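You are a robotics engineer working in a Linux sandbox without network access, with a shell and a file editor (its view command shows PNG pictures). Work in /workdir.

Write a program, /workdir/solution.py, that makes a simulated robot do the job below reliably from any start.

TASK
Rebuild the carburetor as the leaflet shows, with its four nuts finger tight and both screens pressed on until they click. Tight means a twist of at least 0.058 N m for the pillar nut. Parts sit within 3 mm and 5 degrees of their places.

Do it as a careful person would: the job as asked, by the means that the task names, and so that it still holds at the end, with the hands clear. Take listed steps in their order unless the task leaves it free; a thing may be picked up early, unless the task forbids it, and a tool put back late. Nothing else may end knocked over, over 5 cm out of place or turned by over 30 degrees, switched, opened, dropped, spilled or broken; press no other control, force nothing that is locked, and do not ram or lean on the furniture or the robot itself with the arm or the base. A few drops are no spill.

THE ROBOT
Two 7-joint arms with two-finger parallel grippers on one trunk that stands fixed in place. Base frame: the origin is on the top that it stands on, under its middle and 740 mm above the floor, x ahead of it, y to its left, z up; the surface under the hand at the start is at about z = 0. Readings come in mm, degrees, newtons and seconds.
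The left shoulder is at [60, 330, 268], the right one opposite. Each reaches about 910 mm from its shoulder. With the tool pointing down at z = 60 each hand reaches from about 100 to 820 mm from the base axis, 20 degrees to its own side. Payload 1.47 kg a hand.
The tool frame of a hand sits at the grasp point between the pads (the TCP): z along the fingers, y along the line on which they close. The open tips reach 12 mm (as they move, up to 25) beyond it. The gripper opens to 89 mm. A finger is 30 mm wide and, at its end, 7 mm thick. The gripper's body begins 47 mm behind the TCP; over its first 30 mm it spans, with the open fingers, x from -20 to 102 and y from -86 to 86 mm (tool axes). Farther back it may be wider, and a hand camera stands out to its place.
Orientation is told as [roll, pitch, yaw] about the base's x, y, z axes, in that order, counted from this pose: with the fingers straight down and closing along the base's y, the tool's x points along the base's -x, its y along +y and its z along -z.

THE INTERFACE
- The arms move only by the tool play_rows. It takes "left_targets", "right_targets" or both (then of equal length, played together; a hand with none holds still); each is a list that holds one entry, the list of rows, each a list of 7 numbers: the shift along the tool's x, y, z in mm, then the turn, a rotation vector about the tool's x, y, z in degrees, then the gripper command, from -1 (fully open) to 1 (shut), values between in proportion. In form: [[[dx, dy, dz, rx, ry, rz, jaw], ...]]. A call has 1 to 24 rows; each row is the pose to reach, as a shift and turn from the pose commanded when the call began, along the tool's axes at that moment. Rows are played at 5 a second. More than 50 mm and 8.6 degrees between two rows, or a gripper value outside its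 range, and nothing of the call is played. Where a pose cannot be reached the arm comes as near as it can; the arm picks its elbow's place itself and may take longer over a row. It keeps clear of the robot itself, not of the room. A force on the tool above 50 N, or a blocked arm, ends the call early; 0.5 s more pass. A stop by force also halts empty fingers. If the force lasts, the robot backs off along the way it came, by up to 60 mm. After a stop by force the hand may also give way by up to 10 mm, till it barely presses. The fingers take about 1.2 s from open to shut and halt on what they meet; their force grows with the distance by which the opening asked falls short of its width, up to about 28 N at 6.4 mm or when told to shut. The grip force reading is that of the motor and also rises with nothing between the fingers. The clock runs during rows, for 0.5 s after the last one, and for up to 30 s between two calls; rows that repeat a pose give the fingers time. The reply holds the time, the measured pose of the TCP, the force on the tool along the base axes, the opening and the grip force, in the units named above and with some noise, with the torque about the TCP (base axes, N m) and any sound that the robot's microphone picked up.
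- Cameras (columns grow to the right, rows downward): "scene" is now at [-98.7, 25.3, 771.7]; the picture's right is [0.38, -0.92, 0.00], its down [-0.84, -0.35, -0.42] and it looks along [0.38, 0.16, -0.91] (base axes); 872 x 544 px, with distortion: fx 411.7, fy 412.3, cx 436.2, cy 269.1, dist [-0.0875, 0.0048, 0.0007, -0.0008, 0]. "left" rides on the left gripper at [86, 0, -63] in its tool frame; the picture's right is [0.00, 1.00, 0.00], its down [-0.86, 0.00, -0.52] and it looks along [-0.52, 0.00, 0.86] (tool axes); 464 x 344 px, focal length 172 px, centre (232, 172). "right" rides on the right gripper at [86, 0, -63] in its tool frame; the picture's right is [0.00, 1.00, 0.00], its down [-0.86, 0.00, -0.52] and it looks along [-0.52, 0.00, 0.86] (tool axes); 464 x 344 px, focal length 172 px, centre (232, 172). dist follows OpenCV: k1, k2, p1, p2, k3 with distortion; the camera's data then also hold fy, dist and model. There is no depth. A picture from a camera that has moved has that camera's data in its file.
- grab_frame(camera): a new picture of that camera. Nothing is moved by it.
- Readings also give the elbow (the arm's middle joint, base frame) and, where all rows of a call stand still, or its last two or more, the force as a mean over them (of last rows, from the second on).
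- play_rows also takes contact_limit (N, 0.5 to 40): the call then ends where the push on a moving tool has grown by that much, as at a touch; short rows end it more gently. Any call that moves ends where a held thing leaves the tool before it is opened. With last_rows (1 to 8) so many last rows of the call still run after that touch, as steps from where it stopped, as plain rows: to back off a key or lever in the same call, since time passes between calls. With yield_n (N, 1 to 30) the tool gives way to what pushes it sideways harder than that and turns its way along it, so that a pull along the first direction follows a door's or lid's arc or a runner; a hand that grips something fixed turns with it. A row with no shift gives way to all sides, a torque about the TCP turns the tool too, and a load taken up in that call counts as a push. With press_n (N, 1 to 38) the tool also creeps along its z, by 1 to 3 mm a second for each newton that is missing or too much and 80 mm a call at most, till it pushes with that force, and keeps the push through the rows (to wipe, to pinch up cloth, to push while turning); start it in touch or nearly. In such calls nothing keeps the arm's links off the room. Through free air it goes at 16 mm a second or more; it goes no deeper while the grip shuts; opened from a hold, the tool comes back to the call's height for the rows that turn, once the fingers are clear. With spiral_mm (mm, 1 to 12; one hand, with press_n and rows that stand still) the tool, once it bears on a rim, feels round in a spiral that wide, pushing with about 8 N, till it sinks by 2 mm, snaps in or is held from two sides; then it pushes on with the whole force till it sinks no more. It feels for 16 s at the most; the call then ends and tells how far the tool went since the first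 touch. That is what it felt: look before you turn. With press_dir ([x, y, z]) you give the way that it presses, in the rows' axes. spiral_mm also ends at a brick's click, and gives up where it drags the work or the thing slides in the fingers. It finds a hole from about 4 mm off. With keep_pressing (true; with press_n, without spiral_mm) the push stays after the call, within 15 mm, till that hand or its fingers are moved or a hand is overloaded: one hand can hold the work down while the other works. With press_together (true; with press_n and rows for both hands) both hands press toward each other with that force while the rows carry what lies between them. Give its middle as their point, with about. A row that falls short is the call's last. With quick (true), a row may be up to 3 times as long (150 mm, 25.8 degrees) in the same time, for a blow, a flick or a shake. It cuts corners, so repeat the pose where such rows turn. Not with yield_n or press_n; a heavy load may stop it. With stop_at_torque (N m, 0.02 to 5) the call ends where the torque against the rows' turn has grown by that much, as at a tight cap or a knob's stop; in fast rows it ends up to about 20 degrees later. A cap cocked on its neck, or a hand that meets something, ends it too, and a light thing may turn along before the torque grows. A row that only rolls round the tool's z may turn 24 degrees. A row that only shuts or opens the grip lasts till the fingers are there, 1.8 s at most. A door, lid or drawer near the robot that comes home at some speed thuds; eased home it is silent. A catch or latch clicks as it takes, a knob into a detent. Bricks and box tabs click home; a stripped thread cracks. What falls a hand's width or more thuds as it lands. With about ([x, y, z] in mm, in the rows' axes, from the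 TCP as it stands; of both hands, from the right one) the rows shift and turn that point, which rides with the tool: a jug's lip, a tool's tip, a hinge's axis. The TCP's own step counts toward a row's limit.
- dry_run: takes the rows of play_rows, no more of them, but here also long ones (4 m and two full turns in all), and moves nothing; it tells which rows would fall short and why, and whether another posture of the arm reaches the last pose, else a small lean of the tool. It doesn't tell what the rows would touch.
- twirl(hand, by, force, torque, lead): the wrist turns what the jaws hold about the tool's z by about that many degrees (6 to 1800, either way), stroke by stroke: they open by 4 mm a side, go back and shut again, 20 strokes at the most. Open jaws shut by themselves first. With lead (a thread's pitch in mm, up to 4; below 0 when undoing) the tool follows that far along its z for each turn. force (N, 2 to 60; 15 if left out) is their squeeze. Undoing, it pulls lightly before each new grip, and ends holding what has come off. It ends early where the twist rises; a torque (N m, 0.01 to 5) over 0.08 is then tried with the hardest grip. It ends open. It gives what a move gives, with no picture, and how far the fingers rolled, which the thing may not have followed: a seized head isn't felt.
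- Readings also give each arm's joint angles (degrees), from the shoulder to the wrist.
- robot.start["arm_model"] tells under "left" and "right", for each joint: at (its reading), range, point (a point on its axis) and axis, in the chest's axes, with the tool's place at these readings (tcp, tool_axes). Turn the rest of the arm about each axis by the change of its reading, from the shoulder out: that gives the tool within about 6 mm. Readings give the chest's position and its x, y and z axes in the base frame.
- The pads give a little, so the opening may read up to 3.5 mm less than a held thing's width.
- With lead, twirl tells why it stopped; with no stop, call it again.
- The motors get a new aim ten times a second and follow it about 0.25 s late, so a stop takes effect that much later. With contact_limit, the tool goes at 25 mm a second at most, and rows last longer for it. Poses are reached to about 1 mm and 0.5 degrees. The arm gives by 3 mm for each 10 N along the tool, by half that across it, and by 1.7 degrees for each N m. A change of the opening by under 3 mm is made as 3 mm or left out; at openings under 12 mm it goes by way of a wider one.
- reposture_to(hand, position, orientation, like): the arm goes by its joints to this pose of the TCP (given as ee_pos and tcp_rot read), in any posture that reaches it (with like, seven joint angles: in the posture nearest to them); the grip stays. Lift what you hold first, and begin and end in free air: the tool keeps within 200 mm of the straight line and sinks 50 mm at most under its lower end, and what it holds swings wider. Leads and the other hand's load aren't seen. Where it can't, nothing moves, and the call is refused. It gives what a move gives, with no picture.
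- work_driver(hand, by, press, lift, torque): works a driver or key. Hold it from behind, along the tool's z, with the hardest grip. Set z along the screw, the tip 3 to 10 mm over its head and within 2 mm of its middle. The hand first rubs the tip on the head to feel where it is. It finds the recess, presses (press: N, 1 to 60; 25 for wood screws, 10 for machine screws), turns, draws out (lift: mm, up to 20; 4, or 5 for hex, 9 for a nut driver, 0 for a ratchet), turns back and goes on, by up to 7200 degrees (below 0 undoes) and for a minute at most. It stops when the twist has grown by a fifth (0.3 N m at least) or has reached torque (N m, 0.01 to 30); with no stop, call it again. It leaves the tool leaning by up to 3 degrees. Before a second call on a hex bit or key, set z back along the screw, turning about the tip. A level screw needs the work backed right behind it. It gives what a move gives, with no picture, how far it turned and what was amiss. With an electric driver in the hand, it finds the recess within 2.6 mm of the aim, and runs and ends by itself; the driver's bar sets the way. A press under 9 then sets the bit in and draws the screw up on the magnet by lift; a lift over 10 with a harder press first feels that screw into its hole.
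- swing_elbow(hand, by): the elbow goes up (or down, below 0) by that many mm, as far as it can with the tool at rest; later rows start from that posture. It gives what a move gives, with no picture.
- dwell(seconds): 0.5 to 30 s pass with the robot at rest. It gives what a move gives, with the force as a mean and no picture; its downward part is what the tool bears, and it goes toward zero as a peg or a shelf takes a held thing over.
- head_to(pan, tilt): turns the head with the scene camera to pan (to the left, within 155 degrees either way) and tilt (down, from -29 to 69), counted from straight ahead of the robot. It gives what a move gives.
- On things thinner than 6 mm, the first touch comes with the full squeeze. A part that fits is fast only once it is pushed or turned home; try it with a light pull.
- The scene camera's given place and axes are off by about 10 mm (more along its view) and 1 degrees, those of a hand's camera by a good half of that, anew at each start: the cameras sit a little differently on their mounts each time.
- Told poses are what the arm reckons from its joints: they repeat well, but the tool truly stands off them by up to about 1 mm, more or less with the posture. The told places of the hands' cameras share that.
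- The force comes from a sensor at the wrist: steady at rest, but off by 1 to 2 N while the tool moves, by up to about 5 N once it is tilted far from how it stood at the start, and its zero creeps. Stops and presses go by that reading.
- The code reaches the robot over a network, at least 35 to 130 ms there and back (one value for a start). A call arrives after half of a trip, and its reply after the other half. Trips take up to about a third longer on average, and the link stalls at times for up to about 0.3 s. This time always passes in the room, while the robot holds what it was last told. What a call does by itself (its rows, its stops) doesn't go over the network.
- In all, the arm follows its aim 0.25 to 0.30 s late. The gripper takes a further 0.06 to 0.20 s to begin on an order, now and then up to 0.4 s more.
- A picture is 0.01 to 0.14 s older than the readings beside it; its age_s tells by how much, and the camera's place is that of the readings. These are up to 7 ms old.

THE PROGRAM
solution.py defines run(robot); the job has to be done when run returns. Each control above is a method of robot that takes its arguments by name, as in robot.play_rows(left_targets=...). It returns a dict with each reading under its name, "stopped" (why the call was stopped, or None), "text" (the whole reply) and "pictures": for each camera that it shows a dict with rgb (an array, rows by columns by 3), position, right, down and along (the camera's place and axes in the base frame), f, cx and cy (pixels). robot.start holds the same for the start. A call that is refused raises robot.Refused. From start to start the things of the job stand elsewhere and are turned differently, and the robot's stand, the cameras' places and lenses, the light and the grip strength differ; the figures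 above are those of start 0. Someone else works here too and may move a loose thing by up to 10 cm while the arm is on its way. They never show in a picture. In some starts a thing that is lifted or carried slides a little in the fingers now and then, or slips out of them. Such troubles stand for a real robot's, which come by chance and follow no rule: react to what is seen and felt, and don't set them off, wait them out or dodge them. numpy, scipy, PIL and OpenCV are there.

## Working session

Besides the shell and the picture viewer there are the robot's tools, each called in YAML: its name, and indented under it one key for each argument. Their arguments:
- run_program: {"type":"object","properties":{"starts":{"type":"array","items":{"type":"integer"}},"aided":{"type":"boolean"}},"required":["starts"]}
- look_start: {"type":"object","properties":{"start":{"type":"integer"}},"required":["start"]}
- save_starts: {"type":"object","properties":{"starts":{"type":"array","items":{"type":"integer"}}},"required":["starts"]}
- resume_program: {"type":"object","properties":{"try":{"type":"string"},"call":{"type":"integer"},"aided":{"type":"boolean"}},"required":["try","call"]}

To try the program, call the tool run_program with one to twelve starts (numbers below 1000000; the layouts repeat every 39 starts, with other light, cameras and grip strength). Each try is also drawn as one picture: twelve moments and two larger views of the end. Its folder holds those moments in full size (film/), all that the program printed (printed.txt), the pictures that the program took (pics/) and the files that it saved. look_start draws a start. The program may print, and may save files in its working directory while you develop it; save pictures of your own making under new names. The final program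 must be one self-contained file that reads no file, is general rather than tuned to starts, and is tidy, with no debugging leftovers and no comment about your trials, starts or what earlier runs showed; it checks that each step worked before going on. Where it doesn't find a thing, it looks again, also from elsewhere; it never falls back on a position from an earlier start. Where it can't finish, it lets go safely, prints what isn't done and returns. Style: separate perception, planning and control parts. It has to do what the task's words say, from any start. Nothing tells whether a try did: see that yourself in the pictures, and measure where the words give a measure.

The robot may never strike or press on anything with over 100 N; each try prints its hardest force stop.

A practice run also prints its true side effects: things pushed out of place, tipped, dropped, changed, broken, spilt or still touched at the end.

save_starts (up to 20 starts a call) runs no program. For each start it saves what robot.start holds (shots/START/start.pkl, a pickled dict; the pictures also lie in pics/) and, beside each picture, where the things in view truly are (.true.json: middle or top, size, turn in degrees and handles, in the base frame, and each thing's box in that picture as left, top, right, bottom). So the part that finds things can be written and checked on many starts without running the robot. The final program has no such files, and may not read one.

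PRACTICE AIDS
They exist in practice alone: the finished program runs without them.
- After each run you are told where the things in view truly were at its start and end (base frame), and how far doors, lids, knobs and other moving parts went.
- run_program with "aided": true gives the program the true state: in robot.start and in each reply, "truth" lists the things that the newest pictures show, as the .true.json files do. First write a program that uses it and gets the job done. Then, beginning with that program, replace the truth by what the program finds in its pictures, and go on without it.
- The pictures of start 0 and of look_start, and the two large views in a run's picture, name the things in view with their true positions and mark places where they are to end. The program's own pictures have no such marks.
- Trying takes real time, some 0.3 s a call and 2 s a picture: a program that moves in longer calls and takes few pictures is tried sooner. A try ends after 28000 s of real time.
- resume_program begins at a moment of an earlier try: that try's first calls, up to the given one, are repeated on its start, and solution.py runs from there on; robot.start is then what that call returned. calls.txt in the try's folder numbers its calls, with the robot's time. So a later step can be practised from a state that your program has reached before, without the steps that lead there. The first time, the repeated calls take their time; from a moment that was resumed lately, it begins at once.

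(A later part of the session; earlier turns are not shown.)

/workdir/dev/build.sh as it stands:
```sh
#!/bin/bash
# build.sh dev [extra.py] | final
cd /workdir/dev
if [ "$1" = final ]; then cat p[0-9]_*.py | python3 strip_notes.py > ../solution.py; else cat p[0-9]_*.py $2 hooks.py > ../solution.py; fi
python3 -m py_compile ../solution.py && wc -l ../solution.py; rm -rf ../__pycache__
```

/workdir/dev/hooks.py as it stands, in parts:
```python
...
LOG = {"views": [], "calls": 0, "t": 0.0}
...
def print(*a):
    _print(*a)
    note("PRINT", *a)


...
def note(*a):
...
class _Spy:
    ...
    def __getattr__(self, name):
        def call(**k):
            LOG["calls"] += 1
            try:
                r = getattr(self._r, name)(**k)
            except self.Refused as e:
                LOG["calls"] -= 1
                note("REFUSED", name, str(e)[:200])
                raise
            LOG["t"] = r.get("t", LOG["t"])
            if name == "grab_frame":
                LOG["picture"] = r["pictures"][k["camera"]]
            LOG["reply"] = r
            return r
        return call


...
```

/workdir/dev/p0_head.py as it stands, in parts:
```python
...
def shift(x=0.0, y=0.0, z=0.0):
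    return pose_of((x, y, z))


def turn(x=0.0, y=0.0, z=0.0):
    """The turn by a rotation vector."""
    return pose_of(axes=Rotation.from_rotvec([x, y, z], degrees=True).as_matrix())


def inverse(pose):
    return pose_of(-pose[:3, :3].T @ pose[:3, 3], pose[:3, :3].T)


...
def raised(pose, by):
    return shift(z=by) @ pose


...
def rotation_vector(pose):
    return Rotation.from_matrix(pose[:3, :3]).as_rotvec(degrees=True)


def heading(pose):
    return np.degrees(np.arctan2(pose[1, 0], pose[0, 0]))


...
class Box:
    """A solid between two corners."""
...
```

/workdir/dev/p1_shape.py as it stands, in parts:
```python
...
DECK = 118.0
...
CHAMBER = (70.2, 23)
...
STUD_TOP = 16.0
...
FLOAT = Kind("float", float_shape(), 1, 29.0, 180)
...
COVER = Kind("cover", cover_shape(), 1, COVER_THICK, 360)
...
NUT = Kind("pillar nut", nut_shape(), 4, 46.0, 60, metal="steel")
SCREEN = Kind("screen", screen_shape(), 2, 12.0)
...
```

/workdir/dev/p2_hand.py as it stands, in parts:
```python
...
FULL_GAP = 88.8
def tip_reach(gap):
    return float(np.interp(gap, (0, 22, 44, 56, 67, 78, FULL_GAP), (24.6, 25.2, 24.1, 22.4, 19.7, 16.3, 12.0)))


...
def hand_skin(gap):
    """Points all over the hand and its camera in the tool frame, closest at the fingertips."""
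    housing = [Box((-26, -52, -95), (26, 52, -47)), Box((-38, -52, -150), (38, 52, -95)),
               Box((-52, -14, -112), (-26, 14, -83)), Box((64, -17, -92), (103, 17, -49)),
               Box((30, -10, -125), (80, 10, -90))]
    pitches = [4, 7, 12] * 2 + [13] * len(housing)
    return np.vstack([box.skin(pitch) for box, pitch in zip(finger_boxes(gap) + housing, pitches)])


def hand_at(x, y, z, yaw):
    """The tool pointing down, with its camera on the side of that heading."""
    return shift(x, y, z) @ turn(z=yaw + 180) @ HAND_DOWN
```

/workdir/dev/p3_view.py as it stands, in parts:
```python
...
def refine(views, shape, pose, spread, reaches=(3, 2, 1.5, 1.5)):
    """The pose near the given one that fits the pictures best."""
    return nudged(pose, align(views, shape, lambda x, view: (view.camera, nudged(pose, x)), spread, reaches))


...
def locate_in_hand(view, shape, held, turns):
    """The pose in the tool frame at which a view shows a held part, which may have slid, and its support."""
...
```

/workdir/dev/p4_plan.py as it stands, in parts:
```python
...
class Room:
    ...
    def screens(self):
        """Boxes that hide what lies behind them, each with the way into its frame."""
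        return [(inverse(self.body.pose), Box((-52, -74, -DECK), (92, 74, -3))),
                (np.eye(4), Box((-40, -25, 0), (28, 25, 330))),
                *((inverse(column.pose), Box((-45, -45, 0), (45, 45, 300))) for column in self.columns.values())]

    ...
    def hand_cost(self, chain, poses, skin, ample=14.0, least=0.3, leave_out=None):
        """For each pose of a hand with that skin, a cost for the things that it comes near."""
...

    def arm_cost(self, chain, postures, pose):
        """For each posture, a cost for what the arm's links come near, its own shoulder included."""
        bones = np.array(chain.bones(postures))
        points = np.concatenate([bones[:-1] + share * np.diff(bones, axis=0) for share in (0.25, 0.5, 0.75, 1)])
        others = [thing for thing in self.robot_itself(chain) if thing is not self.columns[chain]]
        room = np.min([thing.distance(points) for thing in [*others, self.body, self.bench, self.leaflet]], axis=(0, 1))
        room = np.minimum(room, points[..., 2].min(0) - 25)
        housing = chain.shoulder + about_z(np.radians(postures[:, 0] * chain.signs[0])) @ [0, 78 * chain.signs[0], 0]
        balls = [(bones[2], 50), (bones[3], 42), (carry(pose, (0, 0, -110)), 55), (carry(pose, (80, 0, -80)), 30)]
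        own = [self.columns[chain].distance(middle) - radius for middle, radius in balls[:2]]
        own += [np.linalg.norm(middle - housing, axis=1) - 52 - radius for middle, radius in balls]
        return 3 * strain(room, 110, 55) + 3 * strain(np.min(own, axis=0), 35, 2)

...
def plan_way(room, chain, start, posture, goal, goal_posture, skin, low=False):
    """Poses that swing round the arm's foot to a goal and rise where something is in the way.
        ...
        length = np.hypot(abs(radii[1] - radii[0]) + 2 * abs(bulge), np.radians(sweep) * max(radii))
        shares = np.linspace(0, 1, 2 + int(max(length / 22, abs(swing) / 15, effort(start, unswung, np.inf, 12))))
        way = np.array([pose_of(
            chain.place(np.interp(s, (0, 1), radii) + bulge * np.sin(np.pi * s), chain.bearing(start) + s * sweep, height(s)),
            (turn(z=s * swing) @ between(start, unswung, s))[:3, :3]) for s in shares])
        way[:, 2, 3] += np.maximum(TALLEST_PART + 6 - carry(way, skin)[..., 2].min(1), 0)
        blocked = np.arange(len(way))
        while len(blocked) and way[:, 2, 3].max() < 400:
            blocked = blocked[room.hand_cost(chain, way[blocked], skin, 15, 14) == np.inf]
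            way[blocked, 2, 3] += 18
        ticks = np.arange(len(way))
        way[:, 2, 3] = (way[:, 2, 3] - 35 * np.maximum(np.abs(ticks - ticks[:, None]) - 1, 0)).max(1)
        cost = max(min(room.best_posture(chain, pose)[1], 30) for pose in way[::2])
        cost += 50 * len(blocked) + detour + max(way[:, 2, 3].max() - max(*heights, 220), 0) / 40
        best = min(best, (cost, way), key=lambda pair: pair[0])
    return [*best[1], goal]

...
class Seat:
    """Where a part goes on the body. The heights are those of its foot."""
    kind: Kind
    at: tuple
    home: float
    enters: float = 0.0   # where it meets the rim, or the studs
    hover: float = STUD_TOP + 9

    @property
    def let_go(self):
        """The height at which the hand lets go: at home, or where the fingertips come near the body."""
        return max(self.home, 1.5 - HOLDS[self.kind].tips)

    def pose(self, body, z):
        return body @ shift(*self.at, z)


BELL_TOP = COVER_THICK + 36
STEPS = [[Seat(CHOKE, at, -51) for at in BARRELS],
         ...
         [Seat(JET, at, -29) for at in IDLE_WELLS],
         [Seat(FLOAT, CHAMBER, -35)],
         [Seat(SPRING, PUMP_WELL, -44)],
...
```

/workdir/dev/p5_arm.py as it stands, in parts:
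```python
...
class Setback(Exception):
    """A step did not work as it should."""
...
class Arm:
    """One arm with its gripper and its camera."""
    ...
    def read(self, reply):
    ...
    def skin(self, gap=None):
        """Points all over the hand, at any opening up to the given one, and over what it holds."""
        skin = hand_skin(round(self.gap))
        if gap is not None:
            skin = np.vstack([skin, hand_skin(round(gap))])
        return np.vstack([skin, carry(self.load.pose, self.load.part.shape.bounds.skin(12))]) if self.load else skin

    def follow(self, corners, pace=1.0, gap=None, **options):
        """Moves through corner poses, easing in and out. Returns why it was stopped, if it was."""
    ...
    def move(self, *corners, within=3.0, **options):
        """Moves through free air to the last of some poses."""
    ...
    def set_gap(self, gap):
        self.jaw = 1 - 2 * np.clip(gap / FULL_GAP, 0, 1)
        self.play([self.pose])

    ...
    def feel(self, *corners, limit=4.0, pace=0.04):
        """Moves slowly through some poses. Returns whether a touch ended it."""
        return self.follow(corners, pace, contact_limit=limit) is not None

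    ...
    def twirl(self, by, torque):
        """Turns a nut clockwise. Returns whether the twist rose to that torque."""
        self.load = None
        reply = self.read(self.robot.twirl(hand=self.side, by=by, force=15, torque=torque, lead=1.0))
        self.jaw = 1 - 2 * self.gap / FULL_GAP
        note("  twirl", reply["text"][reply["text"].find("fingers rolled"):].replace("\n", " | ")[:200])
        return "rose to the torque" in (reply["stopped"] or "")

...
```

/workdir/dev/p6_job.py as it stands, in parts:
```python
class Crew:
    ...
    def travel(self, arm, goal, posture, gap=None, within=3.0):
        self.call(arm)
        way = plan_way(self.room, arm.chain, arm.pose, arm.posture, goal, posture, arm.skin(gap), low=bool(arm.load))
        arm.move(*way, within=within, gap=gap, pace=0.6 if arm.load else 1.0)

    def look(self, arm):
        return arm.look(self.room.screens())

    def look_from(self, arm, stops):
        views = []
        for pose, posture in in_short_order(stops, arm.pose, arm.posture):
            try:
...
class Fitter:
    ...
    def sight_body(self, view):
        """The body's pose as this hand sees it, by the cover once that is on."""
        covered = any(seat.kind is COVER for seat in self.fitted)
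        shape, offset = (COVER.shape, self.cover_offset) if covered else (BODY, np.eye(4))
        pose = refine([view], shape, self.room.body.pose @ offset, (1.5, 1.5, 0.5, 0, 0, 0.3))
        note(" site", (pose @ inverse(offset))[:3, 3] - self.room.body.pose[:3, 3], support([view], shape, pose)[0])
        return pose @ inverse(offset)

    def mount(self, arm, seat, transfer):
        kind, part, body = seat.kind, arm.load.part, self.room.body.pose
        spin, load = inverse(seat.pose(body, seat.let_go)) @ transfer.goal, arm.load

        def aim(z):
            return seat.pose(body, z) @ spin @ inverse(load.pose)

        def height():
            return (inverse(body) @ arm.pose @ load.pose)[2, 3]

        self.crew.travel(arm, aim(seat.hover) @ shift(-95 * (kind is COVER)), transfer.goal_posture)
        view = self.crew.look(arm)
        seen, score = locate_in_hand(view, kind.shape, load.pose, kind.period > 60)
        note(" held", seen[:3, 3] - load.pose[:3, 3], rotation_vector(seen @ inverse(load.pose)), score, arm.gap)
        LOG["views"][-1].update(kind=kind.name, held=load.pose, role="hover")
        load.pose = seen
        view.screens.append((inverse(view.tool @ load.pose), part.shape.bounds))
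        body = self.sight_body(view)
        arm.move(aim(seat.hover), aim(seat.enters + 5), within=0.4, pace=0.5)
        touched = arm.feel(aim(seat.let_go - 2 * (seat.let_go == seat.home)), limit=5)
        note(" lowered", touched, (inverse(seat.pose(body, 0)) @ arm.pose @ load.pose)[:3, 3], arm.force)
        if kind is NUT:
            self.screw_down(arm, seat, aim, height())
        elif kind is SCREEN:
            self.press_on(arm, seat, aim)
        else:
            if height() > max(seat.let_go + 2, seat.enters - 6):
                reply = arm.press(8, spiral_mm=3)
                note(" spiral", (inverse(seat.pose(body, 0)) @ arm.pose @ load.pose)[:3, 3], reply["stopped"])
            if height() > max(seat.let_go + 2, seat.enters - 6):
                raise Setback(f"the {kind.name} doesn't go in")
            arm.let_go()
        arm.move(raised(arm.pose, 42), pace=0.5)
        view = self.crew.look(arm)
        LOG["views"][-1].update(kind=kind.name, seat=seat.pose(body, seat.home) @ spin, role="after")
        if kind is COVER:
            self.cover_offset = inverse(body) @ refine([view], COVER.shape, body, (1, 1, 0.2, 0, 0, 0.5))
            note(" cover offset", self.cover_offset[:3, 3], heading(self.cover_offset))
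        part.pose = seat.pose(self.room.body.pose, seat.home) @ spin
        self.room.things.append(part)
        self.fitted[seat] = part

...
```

View /tmp/m.png

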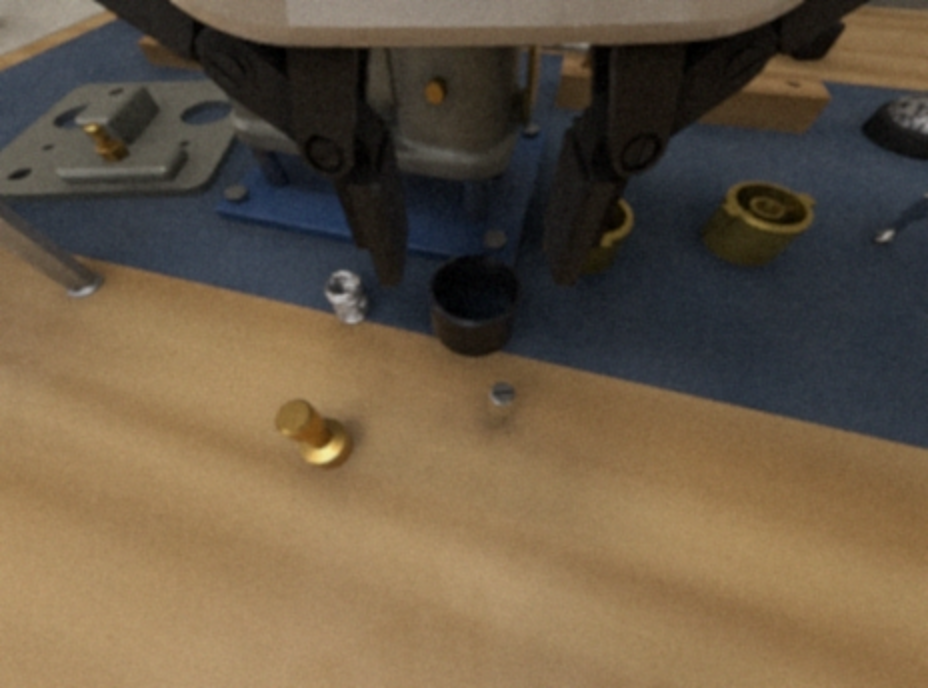

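```bash
cd /workdir/dev; python3 - <<'E'
import re
s=open('hooks.py').read()
s=s.replace('''            LOG["reply"] = r
''','''            LOG["reply"] = r
            if "passed its limit" in (r.get("stopped") or ""):
                note("FORCE STOP", name, r["stopped"][:110])
''')
open('hooks.py','w').write(s)
E
cat > /tmp/x.py <<'E'

def run(robot):
    arm = Arm(robot, "right"); arm.jaw = 1 - 2 * 50.5 / FULL_GAP
    top = raised(arm.pose, 4)
    for pace in (0.08, 0.04, 0.02):
        arm.move(top, within=0.5)
        s = arm.follow([raised(top, -20)], pace, contact_limit=4)
        print("A", pace, arm.pose[:3, 3], arm.force, arm.torque, (s or "")[:110])
    arm.move(raised(top, 120))
    arm.move(hand_at(305 - 35, 125, DECK + 45, heading(top)), gap=10)
    top = hand_at(305 - 35, 125, DECK + 33, heading(top))
    for pace in (0.02, 0.04, 0.06, 0.1):
        for k in range(2):
            arm.move(raised(top, k * 0.7), within=0.5)
            s = arm.follow([raised(top, -14)], pace, contact_limit=4)
            print("B", pace, arm.pose[:3, 3], arm.force, (s or "")[:110])
    arm.move(raised(top, 40))
E
./build.sh dev /tmp/x.py
```

```text
1801 ../solution.py
```

resume_program:
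  try: "013_start8"
  call: 84

```text
start 8: the program ran to its end; ended at 220 s after 32 calls; force stops 0; side effects: none; picture: runs/014_start8/film.png
truly, at the start (base frame, mm): choke tube middle [222.0, 50.0, 13.0], turned -3.0 degrees; choke tube middle [267.0, -160.0, 13.0], turned 31.0 degrees; booster venturi middle [283.0, 8.0, 12.0], turned -75.0 degrees; booster venturi middle [311.0, -75.0, 12.0], turned -154.0 degrees; emulsion tube middle [453.0, 22.0, 28.0], turned -88.0 degrees; emulsion tube middle [454.0, -24.0, 28.0], turned -79.0 degrees; idle jet middle [179.0, 30.0, 14.0], turned 112.0 degrees; idle jet middle [330.0, -147.0, 14.0], turned 151.0 degrees; fuel float middle [599.0, -155.0, 17.0], turned 21.0 degrees; pump spring middle [214.0, 107.0, 10.0], turned 139.0 degrees; pump plunger middle [153.0, 87.0, 18.0], turned 51.0 degrees; carburetor cover middle [318.0, 322.0, 17.0], turned 108.0 degrees; air trumpet middle [533.0, 476.0, 18.0], turned -158.0 degrees; pillar nut middle [445.0, 242.0, 25.0], turned 120.0 degrees; pillar nut middle [307.0, 517.0, 25.0], turned 61.0 degrees; pillar nut middle [194.0, 245.0, 25.0], turned 117.0 degrees
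truly, at the end (base frame, mm): choke tube middle [222.0, 50.0, 13.0], turned -3.0 degrees; choke tube middle [305.0, 170.0, 80.0], turned 63.0 degrees; booster venturi middle [283.0, 8.0, 12.0], turned -75.0 degrees; booster venturi middle [311.0, -75.0, 12.0], turned -154.0 degrees; emulsion tube middle [453.0, 22.0, 28.0], turned -88.0 degrees; emulsion tube middle [454.0, -24.0, 28.0], turned -79.0 degrees; idle jet middle [179.0, 30.0, 14.0], turned 112.0 degrees; idle jet middle [330.0, -147.0, 14.0], turned 151.0 degrees; fuel float middle [599.0, -155.0, 17.0], turned 21.0 degrees; pump spring middle [214.0, 107.0, 10.0], turned 139.0 degrees; pump plunger middle [153.0, 87.0, 18.0], turned 51.0 degrees; carburetor cover middle [318.0, 322.0, 17.0], turned 108.0 degrees; air trumpet middle [184.0, 505.0, 18.0], turned -154.0 degrees; air trumpet middle [533.0, 476.0, 18.0], turned -158.0 degrees; pillar nut middle [445.0, 242.0, 25.0], turned 120.0 degrees; pillar nut middle [307.0, 517.0, 25.0], turned 61.0 degrees
A 0.08 [223.2  51.4  52.9] [-0.3  0.2  1.1] [ 0.02 -0.1   0.01] stopped in row 5 (right hand): the force on the tool changed by as much as was asked; the commanded pose now l
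A 0.04 [223.8  50.1  41.4] [-0.3 -0.8  0. ] [ 0.06 -0.04 -0.04] stopped in row 13 (right hand): the force on the tool changed by as much as was asked; the commanded pose now 
A 0.02 [223.7  50.3  52.6] [-0.3 -0.9  0.5] [ 0.08 -0.06 -0.04] stopped in row 10 (right hand): the force on the tool changed by as much as was asked; the commanded pose now 
B 0.02 [270.2 125.1 143.3] [-0.1 -0.4  0.6] stopped in row 13 (right hand): the force on the tool changed by as much as was asked; the commanded pose now 
B 0.02 [269.5 124.9 143.1] [-0.4 -0.2  0.5] stopped in row 13 (right hand): the force on the tool changed by as much as was asked; the commanded pose now 
B 0.04 [269.5 125.4 143. ] [-0.1 -0.1  0.7] stopped in row 8 (right hand): the force on the tool changed by as much as was asked; the commanded pose now l
B 0.04 [269.9 125.5 143.2] [-0.3 -0.2  0.7] stopped in row 8 (right hand): the force on the tool changed by as much as was asked; the commanded pose now l
B 0.06 [270.  125.2 143. ] [-0.5  0.1  0.8] stopped in row 7 (right hand): the force on the tool changed by as much as was asked; the commanded pose now l
B 0.06 [269.4 125.6 143.2] [-0.1  0.   0.5] stopped in row 7 (right hand): the force on the tool changed by as much as was asked; the commanded pose now l
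B 0.1 [270.1 125.5 143.1] [ 0.  -0.3  0.6] stopped in row 5 (right hand): the force on the tool changed by as much as was asked; the commanded pose now l
B 0.1 [270.5 125.  143.2] [-0.4 -0.3  0.7] stopped in row 6 (right hand): the force on the tool changed by as much as was asked; the commanded pose now l
```

```bash
cd /workdir/dev
python3 - <<'E'
def sub(f,a,b):
    s=open(f).read(); assert s.count(a)==1,(f,a,s.count(a)); open(f,'w').write(s.replace(a,b))
sub('p2_hand.py','''[Box((-26, -52, -95), (26, 52, -47)), Box((-38, -52, -150), (38, 52, -95)),
               Box((-52, -14, -112), (-26, 14, -83)), Box((64, -17, -92), (103, 17, -49)),
               Box((30, -10, -125), (80, 10, -90))]''','''[Box((-26, -54, -90), (28, 54, -45)), Box((-41, -54, -150), (41, 54, -90)),
               Box((-56, -20, -115), (-26, 20, -78)), Box((62, -20, -94), (106, 20, -46)),
               Box((30, -12, -125), (82, 12, -86))]''')
sub('p4_plan.py','''    hover: float = STUD_TOP + 9
''','''    hover: float = STUD_TOP + 9
    yaw: float = 0.0
''')
sub('p4_plan.py','return body @ shift(*self.at, z)','return body @ shift(*self.at, z) @ turn(z=self.yaw)')
sub('p4_plan.py','Seat(FLOAT, CHAMBER, -35)','Seat(FLOAT, CHAMBER, -35, yaw=90)')
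sub('p4_plan.py','''    def arm_cost(self, chain, postures, pose):''','''    def cramped(self, chain, poses, skin):
        """Which poses leave the hand too little room for moving fast."""
        return self.hand_cost(chain, np.asarray(poses), skin, 15, 14) == np.inf

    def arm_cost(self, chain, postures, pose):''')
sub('p4_plan.py','blocked[room.hand_cost(chain, way[blocked], skin, 15, 14) == np.inf]','blocked[room.cramped(chain, way[blocked], skin)]')
sub('p6_job.py','''        way = plan_way(self.room, arm.chain, arm.pose, arm.posture, goal, posture, arm.skin(gap), low=bool(arm.load))
        arm.move(*way, within=within, gap=gap, pace=0.6 if arm.load else 1.0)
''','''        way = plan_way(self.room, arm.chain, arm.pose, arm.posture, goal, posture, arm.skin(gap), low=bool(arm.load))
        tight_start, tight_end = self.room.cramped(arm.chain, [arm.pose, goal], arm.skin(gap))
        if tight_start:
            arm.move(way[0], pace=0.3)
        arm.move(*way[:len(way) - tight_end], within=min(within, 2) if tight_end else within, gap=gap,
                 pace=0.6 if arm.load else 1.0)
        if tight_end and arm.feel(goal, pace=1.0):
            raise Setback(f"the {arm.side} hand met something on its way down")
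''')
s=open('p6_job.py').read()
i=s.index('    def mount(self'); j=s.index('def run(robot)')
s=s[:i]+'''    def mount(self, arm, seat, transfer):
        kind, part, body = seat.kind, arm.load.part, self.room.body.pose
        spin, load = inverse(seat.pose(body, seat.let_go)) @ transfer.goal, arm.load

        def aim(z, offset=np.eye(4)):
            return seat.pose(body, z) @ offset @ spin @ inverse(load.pose)

        def height():
            return (inverse(body) @ arm.pose @ load.pose)[2, 3]

        def where():
            return (inverse(seat.pose(body, 0)) @ arm.pose @ load.pose)[:3, 3]

        self.crew.travel(arm, aim(seat.hover) @ shift(-95 * (kind is COVER)), transfer.goal_posture)
        view = self.crew.look(arm)
        seen, score = locate_in_hand(view, kind.shape, load.pose, kind.period > 60)
        note(" held", seen[:3, 3] - load.pose[:3, 3], rotation_vector(seen @ inverse(load.pose)), score, arm.gap)
        LOG["views"][-1].update(kind=kind.name, held=load.pose, role="hover")
        load.pose = seen
        view.screens.append((inverse(view.tool @ load.pose), part.shape.bounds))
        body = self.sight_body(view)
        arm.move(aim(seat.hover), within=1.0, pace=0.3)
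        if arm.feel(aim(seat.enters + 4), pace=1.0):
            note(" early touch", where())
        for offset in FEELING_PATTERN:
            arm.move(aim(max(height(), seat.enters + 2.5)), aim(max(height(), seat.enters + 2.5), offset), within=0.4, pace=0.1)
            before = np.inf
            while height() < before - 0.5 and height() > seat.deep_enough:
                before = height()
                touched = arm.feel(raised(arm.pose, seat.deepest - before), limit=6)
                note(" lowered", touched, offset[:2, 3], where(), arm.force)
            if height() <= seat.deep_enough or kind in (NUT, SCREEN):
                break
        else:
            raise Setback(f"the {kind.name} doesn't go in")
        if kind is NUT:
            self.screw_down(arm, seat, aim, height())
        elif kind is SCREEN:
            self.press_on(arm, seat, aim)
        else:
            arm.let_go()
            if seat.let_go > seat.home:
                self.see_sunk(arm, load.width)
        arm.move(raised(arm.pose, 42), pace=0.5)
        view = self.crew.look(arm)
        LOG["views"][-1].update(kind=kind.name, seat=seat.pose(body, seat.home) @ spin, role="after")
        if kind is COVER:
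            self.cover_offset = inverse(body) @ refine([view], COVER.shape, body, (1, 1, 0.2, 0, 0, 0.5))
            note(" cover offset", self.cover_offset[:3, 3], heading(self.cover_offset))
        part.pose = seat.pose(self.room.body.pose, seat.home) @ spin
        self.room.things.append(part)
        self.fitted[seat] = part

    def see_sunk(self, arm, width):
        """Makes sure that a part which was let go in its hole has sunk below the fingertips."""
        low = arm.pose
        arm.set_gap(width - 5)
        note(" sunk?", width - arm.gap)
        if arm.gap < width - 3:
            return
        arm.set_gap(width + 9)
        arm.move(raised(low, 22), pace=0.3)
        arm.set_gap(width - 14)
        for twist in (5, -5, 0):
            if not arm.feel(raised(low, 1.2), limit=9):
                return
            arm.follow([raised(arm.pose, -1) @ turn(z=twist), raised(arm.pose, -1)], pace=0.1)
        raise Setback("a part is stuck in the mouth of its hole")

    def screw_down(self, arm, seat, aim, start):
        for call in range(1, 7):
            if arm.twirl(720, 0.1):
                return
            arm.move(aim(max(seat.home, start - 1.67 * call)), within=0.7)
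        raise Setback("a pillar nut doesn't get tight")

    def press_on(self, arm, seat, aim):
        arm.let_go()
        arm.move(raised(arm.pose, 22), pace=0.3)
        self.crew.look(arm)
        arm.set_gap(46)
        arm.feel(raised(arm.pose, -25), limit=3)
        note(" touched", arm.pose[2, 3] + 0 - tip_reach(arm.gap) - DECK)
        for force in (10, 18, 28):
            arm.feel(raised(arm.pose, -14), limit=force, pace=0.02)
            reply = LOG["reply"]
            note(" press", force, arm.pose[2, 3] + 0 - tip_reach(arm.gap) - DECK, arm.force, [l for l in reply["text"].split("\\n") if "sound" in l or "click" in l])
            if "click" in reply["text"]:
                break


'''+s[j:]
open('p6_job.py','w').write(s)
sub('p4_plan.py','''    def pose(self, body, z):''','''    @property
    def deepest(self):
        """The height down to which the hand feels its way."""
        return self.let_go - 2.5 * (self.let_go == self.home)

    @property
    def deep_enough(self):
        return self.let_go + 2

    def pose(self, body, z):''')
sub('p4_plan.py','''BELL_TOP = ''','''FEELING_PATTERN = [np.eye(4), *(turn(z=a) @ shift(r) @ turn(z=-a) for r, angles in (
    (1.2, (0, 180, 60, 240, 120, 300)), (2.3, range(15, 360, 36))) for a in angles)]
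BELL_TOP = ''')
E
./build.sh dev
```

```text
1835 ../solution.py
```

run_program:
  starts: [4,2,8,12,0,7]

```text
start 4: the program ran to its end; ended at 1004 s after 500 calls; force stops 0; side effects: none; picture: runs/015_start4/film.png
truly, at the start (base frame, mm): choke tube middle [182.0, 100.0, 13.0], turned 1.0 degrees; choke tube middle [210.0, -162.0, 13.0], turned 136.0 degrees; booster venturi middle [111.0, 36.0, 12.0], turned 149.0 degrees; booster venturi middle [506.0, -262.0, 12.0], turned -79.0 degrees; emulsion tube middle [458.0, -54.0, 28.0], turned -83.0 degrees; emulsion tube middle [464.0, -100.0, 28.0], turned -74.0 degrees; idle jet middle [310.0, -96.0, 14.0], turned -57.0 degrees; idle jet middle [436.0, -313.0, 14.0], turned -175.0 degrees; fuel float middle [322.0, -248.0, 17.0], turned 28.0 degrees; pump spring middle [277.0, -132.0, 10.0], turned -139.0 degrees; pump plunger middle [479.0, -334.0, 18.0], turned -97.0 degrees; carburetor cover middle [295.0, 224.0, 17.0], turned 91.0 degrees; air trumpet middle [572.0, 331.0, 18.0], turned 176.0 degrees; air trumpet middle [385.0, 422.0, 18.0], turned 39.0 degrees; pillar nut middle [184.0, 362.0, 25.0], turned -11.0 degrees; pillar nut middle [176.0, 293.0, 25.0], turned -13.0 degrees
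truly, at the end (base frame, mm): booster venturi middle [306.0, 71.0, 105.0], turned -90.0 degrees; pump plunger middle [377.0, -20.0, 112.0], turned -22.0 degrees; carburetor cover middle [325.0, 25.0, 135.0], turned -90.0 degrees; air trumpet middle [305.0, -20.0, 142.0], turned 89.0 degrees; air trumpet middle [305.0, 70.0, 142.0], turned -89.0 degrees; pillar nut middle [347.0, 70.0, 153.0], turned -90.0 degrees; pillar nut middle [176.0, 293.0, 25.0], turned -13.0 degrees; pillar nut middle [344.0, 216.0, 25.0], turned -75.0 degrees; pillar nut middle [235.0, 333.0, 25.0], turned 116.0 degrees; gauze screen middle [490.0, 129.0, 12.0], turned 79.0 degrees; gauze screen middle [375.0, -140.0, 12.0], turned -4.0 degrees; nut block middle [465.0, 260.0, 8.0], turned -90.0 degrees; blue towel middle [103.0, 741.0, 20.0], its own corners [[116.0, 854.0, 1.0], [106.0, 740.0, 1.0], [66.0, 638.0, 1.0], [214.0, 769.0, 1.0]], 31% lying open; yellow tray middle [345.0, 643.0, 18.0], turned -90.0 degrees; leaflet middle [636.0, 25.0, 133.0], turned -90.0 degrees; jet block middle [467.0, -123.0, 11.0], turned -83.0 degrees
Setback: the left arm fell short of its aim.
Setback: the right hand met something on its way down.
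Setback: the right hand met something on its way down.
Setback: the right hand met something on its way down.
Setback: the right hand met something on its way down.
    ~~~~^^^^^^^^^^^^^^
  File "solution.py", line 1714, in work
    fitter.fit(seat)
    ~~~~~~~~~~^^^^^^
  File "solution.py", line 1497, in fit
    raise Setback(f"a {seat.kind.name} could not be fitted")
<run_path>.Setback: a pillar nut could not be fitted

start 2: the program ran to its end; ended at 1001 s after 537 calls; force stops 0; side effects: none; picture: runs/015_start2/film.png
truly, at the start (base frame, mm): choke tube middle [184.0, -332.0, 13.0], turned 126.0 degrees; choke tube middle [328.0, -279.0, 13.0], turned 3.0 degrees; booster venturi middle [346.0, -166.0, 12.0], turned 166.0 degrees; booster venturi middle [535.0, -310.0, 12.0], turned 82.0 degrees; emulsion tube middle [461.0, -99.0, 28.0], turned -90.0 degrees; emulsion tube middle [461.0, -145.0, 28.0], turned -81.0 degrees; idle jet middle [291.0, -189.0, 14.0], turned 66.0 degrees; idle jet middle [208.0, -82.0, 14.0], turned 147.0 degrees; fuel float middle [164.0, -18.0, 17.0], turned 95.0 degrees; pump spring middle [402.0, -206.0, 10.0], turned -126.0 degrees; pump plunger middle [578.0, -245.0, 18.0], turned -173.0 degrees; carburetor cover middle [224.0, 194.0, 17.0], turned -164.0 degrees; air trumpet middle [190.0, 359.0, 18.0], turned 70.0 degrees; air trumpet middle [517.0, 384.0, 18.0], turned 28.0 degrees; pillar nut middle [381.0, 325.0, 25.0], turned -29.0 degrees; pillar nut middle [435.0, 45.0, 25.0], turned 29.0 degrees
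truly, at the end (base frame, mm): booster venturi middle [305.0, -20.0, 105.0], turned -90.0 degrees; booster venturi middle [305.0, 70.0, 105.0], turned 90.0 degrees; pump plunger middle [377.0, -19.0, 112.0], turned -98.0 degrees; carburetor cover middle [326.0, 25.0, 135.0], turned -90.0 degrees; air trumpet middle [305.0, -20.0, 142.0], turned 89.0 degrees; air trumpet middle [305.0, 70.0, 142.0], turned 91.0 degrees; pillar nut middle [346.0, 215.0, 25.0], turned 150.0 degrees; pillar nut middle [435.0, 45.0, 25.0], turned 29.0 degrees; pillar nut middle [347.0, 70.0, 157.0], turned 148.0 degrees; pillar nut middle [370.0, 266.0, 25.0], turned 60.0 degrees; gauze screen middle [483.0, 114.0, 12.0], turned -108.0 degrees; gauze screen middle [162.0, -145.0, 12.0], turned 27.0 degrees; nut block middle [465.0, 260.0, 8.0], turned -90.0 degrees; cylinder head middle [320.0, -695.0, 59.0], turned -90.0 degrees; leaflet middle [644.0, 15.0, 133.0], turned -89.0 degrees; exhaust bucket middle [250.0, -523.0, 11.0], turned 90.0 degrees
Setback: the choke tube isn't where it was.
Setback: the trumpet slipped out of the fingers.
Setback: the left arm fell short of its aim.
Setback: the left hand met something on its way down.
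Setback: the left hand met something on its way down.
Setback: the left hand met something on its way down.
Setback: the left hand met something on its way down.
Setback: the left hand met something on its way down.
Setback: the left hand met something on its way down.
    ~~~~^^^^^^^^^^^^^^
  File "solution.py", line 1714, in work
    fitter.fit(seat)
    ~~~~~~~~~~^^^^^^
  File "solution.py", line 1497, in fit
    raise Setback(f"a {seat.kind.name} could not be fitted")
<run_path>.Setback: a pillar nut could not be fitted

start 8: the program ran to its end; ended at 1050 s after 531 calls; force stops 0; side effects: none; picture: runs/015_start8/film.png
truly, at the start (base frame, mm): choke tube middle [222.0, 50.0, 13.0], turned -3.0 degrees; choke tube middle [267.0, -160.0, 13.0], turned 31.0 degrees; booster venturi middle [283.0, 8.0, 12.0], turned -75.0 degrees; booster venturi middle [311.0, -75.0, 12.0], turned -154.0 degrees; emulsion tube middle [453.0, 22.0, 28.0], turned -88.0 degrees; emulsion tube middle [454.0, -24.0, 28.0], turned -79.0 degrees; idle jet middle [179.0, 30.0, 14.0], turned 112.0 degrees; idle jet middle [330.0, -147.0, 14.0], turned 151.0 degrees; fuel float middle [599.0, -155.0, 17.0], turned 21.0 degrees; pump spring middle [214.0, 107.0, 10.0], turned 139.0 degrees; pump plunger middle [153.0, 87.0, 18.0], turned 51.0 degrees; carburetor cover middle [318.0, 322.0, 17.0], turned 108.0 degrees; air trumpet middle [533.0, 476.0, 18.0], turned -158.0 degrees; pillar nut middle [445.0, 242.0, 25.0], turned 120.0 degrees; pillar nut middle [307.0, 517.0, 25.0], turned 61.0 degrees; pillar nut middle [194.0, 245.0, 25.0], turned 117.0 degrees
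truly, at the end (base frame, mm): booster venturi middle [305.0, 80.0, 105.0], turned -89.0 degrees; booster venturi middle [305.0, 170.0, 105.0], turned -89.0 degrees; pump plunger middle [377.0, 80.0, 112.0], turned 20.0 degrees; carburetor cover middle [325.0, 125.0, 135.0], turned -90.0 degrees; air trumpet middle [305.0, 80.0, 142.0], turned 89.0 degrees; air trumpet middle [305.0, 169.0, 142.0], turned -90.0 degrees; pillar nut middle [347.0, 170.0, 155.0], turned 86.0 degrees; pillar nut middle [371.0, 315.0, 25.0], turned 15.0 degrees; pillar nut middle [194.0, 245.0, 25.0], turned 117.0 degrees; pillar nut middle [496.0, 212.0, 25.0], turned -178.0 degrees; gauze screen middle [452.0, 123.0, 12.0], turned 70.0 degrees; gauze screen middle [450.0, -202.0, 12.0], turned -109.0 degrees; nut block middle [465.0, 360.0, 8.0], turned -90.0 degrees; leaflet middle [636.0, 125.0, 133.0], turned -90.0 degrees; cylinder head middle [320.0, -595.0, 59.0], turned -90.0 degrees; camshaft rest middle [365.0, -817.0, 17.0], turned 0.0 degrees
Setback: the left arm fell short of its aim.
Setback: the left hand met something on its way down.
Setback: the left hand met something on its way down.
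Setback: the left hand met something on its way down.
Setback: the left hand met something on its way down.
Setback: the left hand met something on its way down.
Setback: the left hand met something on its way down.
    ~~~~^^^^^^^^^^^^^^
  File "solution.py", line 1714, in work
    fitter.fit(seat)
    ~~~~~~~~~~^^^^^^
  File "solution.py", line 1497, in fit
    raise Setback(f"a {seat.kind.name} could not be fitted")
<run_path>.Setback: a pillar nut could not be fitted

start 12: the program ran to its end; ended at 937 s after 513 calls; force stops 0; side effects: none; picture: runs/015_start12/film.png
truly, at the start (base frame, mm): choke tube middle [433.0, 150.0, 13.0], turned 0.0 degrees; choke tube middle [258.0, 38.0, 13.0], turned -37.0 degrees; booster venturi middle [463.0, 351.0, 12.0], turned 167.0 degrees; booster venturi middle [426.0, -131.0, 12.0], turned -165.0 degrees; emulsion tube middle [476.0, 88.0, 28.0], turned -85.0 degrees; emulsion tube middle [481.0, 42.0, 28.0], turned -76.0 degrees; idle jet middle [399.0, 73.0, 14.0], turned -51.0 degrees; fuel float middle [374.0, -17.0, 17.0], turned 30.0 degrees; pump spring middle [170.0, -74.0, 10.0], turned -55.0 degrees; pump plunger middle [252.0, -89.0, 18.0], turned -175.0 degrees; carburetor cover middle [268.0, 425.0, 17.0], turned -1.0 degrees; air trumpet middle [142.0, 230.0, 18.0], turned 173.0 degrees; air trumpet middle [464.0, 571.0, 18.0], turned -5.0 degrees; pillar nut middle [558.0, 485.0, 25.0], turned -42.0 degrees; pillar nut middle [382.0, 508.0, 25.0], turned 107.0 degrees; pillar nut middle [421.0, 203.0, 25.0], turned 71.0 degrees
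truly, at the end (base frame, mm): booster venturi middle [305.0, 180.0, 105.0], turned 89.0 degrees; booster venturi middle [305.0, 270.0, 105.0], turned 91.0 degrees; pump plunger middle [377.0, 181.0, 112.0], turned -128.0 degrees; carburetor cover middle [326.0, 225.0, 135.0], turned -90.0 degrees; air trumpet middle [305.0, 180.0, 142.0], turned -91.0 degrees; air trumpet middle [305.0, 270.0, 142.0], turned -89.0 degrees; pillar nut middle [346.0, 417.0, 25.0], turned 1.0 degrees; pillar nut middle [347.0, 270.0, 157.0], turned 78.0 degrees; pillar nut middle [121.0, 557.0, 25.0], turned -37.0 degrees; gauze screen middle [286.0, 567.0, 12.0], turned -37.0 degrees; gauze screen middle [176.0, 65.0, 12.0], turned 55.0 degrees; nut block middle [465.0, 460.0, 8.0], turned -90.0 degrees; camshaft rest middle [365.0, -717.0, 17.0], turned 0.0 degrees; bearing bridge middle [330.0, -820.0, 10.0], turned -88.0 degrees; leaflet middle [636.0, 225.0, 133.0], turned -90.0 degrees; bearing bridge middle [330.0, -875.0, 10.0], turned -92.0 degrees
Setback: the left arm fell short on its way.
Setback: the left hand met something on its way down.
Setback: the left hand met something on its way down.
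Setback: the left hand met something on its way down.
Setback: the left hand met something on its way down.
Setback: the left hand met something on its way down.
Setback: the left hand met something on its way down.
    ~~~~^^^^^^^^^^^^^^
  File "solution.py", line 1714, in work
    fitter.fit(seat)
    ~~~~~~~~~~^^^^^^
  File "solution.py", line 1497, in fit
    raise Setback(f"a {seat.kind.name} could not be fitted")
<run_path>.Setback: a pillar nut could not be fitted

start 0: the program ran to its end; ended at 281 s after 155 calls; force stops 0; side effects: none; picture: runs/015_start0/film.png
truly, at the start (base frame, mm): choke tube middle [87.0, 16.0, 13.0], turned 43.0 degrees; choke tube middle [426.0, 14.0, 13.0], turned 94.0 degrees; booster venturi middle [97.0, -218.0, 12.0], turned -141.0 degrees; booster venturi middle [138.0, 116.0, 12.0], turned -144.0 degrees; emulsion tube middle [391.0, -120.0, 28.0], turned -79.0 degrees; emulsion tube middle [400.0, -165.0, 28.0], turned -70.0 degrees; idle jet middle [348.0, -47.0, 14.0], turned 28.0 degrees; idle jet middle [283.0, -221.0, 14.0], turned -119.0 degrees; fuel float middle [168.0, -233.0, 17.0], turned 99.0 degrees; pump spring middle [127.0, -155.0, 10.0], turned -80.0 degrees; pump plunger middle [132.0, -102.0, 18.0], turned 76.0 degrees; carburetor cover middle [267.0, 281.0, 17.0], turned 10.0 degrees; air trumpet middle [240.0, 405.0, 18.0], turned -90.0 degrees; air trumpet middle [434.0, 477.0, 18.0], turned -162.0 degrees; pillar nut middle [173.0, 478.0, 25.0], turned -115.0 degrees; pillar nut middle [391.0, 195.0, 25.0], turned -154.0 degrees
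truly, at the end (base frame, mm): choke tube middle [255.0, 30.0, 80.0], turned 92.0 degrees; choke tube middle [255.0, 120.0, 80.0], turned 142.0 degrees; booster venturi middle [97.0, -218.0, 12.0], turned -141.0 degrees; booster venturi middle [138.0, 116.0, 12.0], turned -144.0 degrees; emulsion tube middle [391.0, -120.0, 28.0], turned -79.0 degrees; emulsion tube middle [400.0, -165.0, 28.0], turned -70.0 degrees; idle jet middle [348.0, -47.0, 14.0], turned 28.0 degrees; idle jet middle [283.0, -221.0, 14.0], turned -119.0 degrees; fuel float middle [168.0, -233.0, 17.0], turned 99.0 degrees; pump spring middle [127.0, -155.0, 10.0], turned -80.0 degrees; pump plunger middle [132.0, -102.0, 18.0], turned 76.0 degrees; carburetor cover middle [267.0, 281.0, 17.0], turned 10.0 degrees; air trumpet middle [240.0, 405.0, 18.0], turned -90.0 degrees; air trumpet middle [434.0, 477.0, 18.0], turned -162.0 degrees; pillar nut middle [173.0, 478.0, 25.0], turned -115.0 degrees; pillar nut middle [340.0, 401.0, 25.0], turned 73.0 degrees
Setback: the left hand met something on its way down.
Setback: the left hand met something on its way down.
Setback: the left hand met something on its way down.
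Setback: the left hand met something on its way down.
Setback: the left hand met something on its way down.
Setback: the left hand met something on its way down.
Setback: the left hand met something on its way down.
~~~^^^^^^^^^^^^^^
  File "solution.py", line 1714, in work
    fitter.fit(seat)
    ~~~~~~~~~~^^^^^^
  File "solution.py", line 1497, in fit
    raise Setback(f"a {seat.kind.name} could not be fitted")
<run_path>.Setback: a booster venturi could not be fitted

start 7: the program ran to its end; ended at 184 s after 92 calls; force stops 1, the hardest at 50 N; side effects: none; picture: runs/015_start7/film.png
truly, at the start (base frame, mm): choke tube middle [137.0, 23.0, 13.0], turned 144.0 degrees; choke tube middle [316.0, -141.0, 13.0], turned 122.0 degrees; booster venturi middle [283.0, -315.0, 12.0], turned -40.0 degrees; booster venturi middle [150.0, -58.0, 12.0], turned 171.0 degrees; emulsion tube middle [409.0, -190.0, 28.0], turned -86.0 degrees; emulsion tube middle [413.0, -236.0, 28.0], turned -77.0 degrees; idle jet middle [180.0, -114.0, 14.0], turned 166.0 degrees; idle jet middle [466.0, -169.0, 14.0], turned 131.0 degrees; fuel float middle [136.0, -174.0, 17.0], turned 59.0 degrees; pump spring middle [500.0, -293.0, 10.0], turned -110.0 degrees; pump plunger middle [350.0, -245.0, 18.0], turned -37.0 degrees; carburetor cover middle [195.0, 164.0, 17.0], turned 53.0 degrees; air trumpet middle [244.0, 353.0, 18.0], turned -89.0 degrees; air trumpet middle [373.0, 367.0, 18.0], turned 167.0 degrees; pillar nut middle [327.0, 154.0, 25.0], turned 87.0 degrees; pillar nut middle [496.0, 267.0, 25.0], turned 105.0 degrees
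truly, at the end (base frame, mm): choke tube middle [137.0, 23.0, 13.0], turned 144.0 degrees; booster venturi middle [283.0, -315.0, 12.0], turned -40.0 degrees; booster venturi middle [150.0, -58.0, 12.0], turned 171.0 degrees; emulsion tube middle [413.0, -236.0, 28.0], turned -77.0 degrees; idle jet middle [180.0, -114.0, 14.0], turned 166.0 degrees; fuel float middle [136.0, -174.0, 17.0], turned 59.0 degrees; pump spring middle [500.0, -293.0, 10.0], turned -110.0 degrees; pump plunger middle [350.0, -245.0, 18.0], turned -37.0 degrees; carburetor cover middle [195.0, 164.0, 17.0], turned 53.0 degrees; air trumpet middle [244.0, 353.0, 18.0], turned -89.0 degrees; air trumpet middle [373.0, 367.0, 18.0], turned 167.0 degrees; pillar nut middle [327.0, 154.0, 25.0], turned 87.0 degrees; pillar nut middle [496.0, 267.0, 25.0], turned 105.0 degrees; pillar nut middle [327.0, 260.0, 25.0], turned 152.0 degrees; pillar nut middle [41.0, 190.0, 25.0], turned -14.0 degrees; gauze screen middle [567.0, 270.0, 12.0], turned 125.0 degrees
Setback: the right hand met something on its way down.
Setback: the right hand met something on its way down.
Setback: the right hand met something on its way down.
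Setback: the right hand met something on its way down.
Setback: the right hand met something on its way down.
Setback: the right hand met something on its way down.
Setback: the right hand met something on its way down.
    ~~~~^^^^^^^^^^^^^^
  File "solution.py", line 1714, in work
    fitter.fit(seat)
    ~~~~~~~~~~^^^^^^
  File "solution.py", line 1497, in fit
    raise Setback(f"a {seat.kind.name} could not be fitted")
<run_path>.Setback: a choke tube could not be fitted
```

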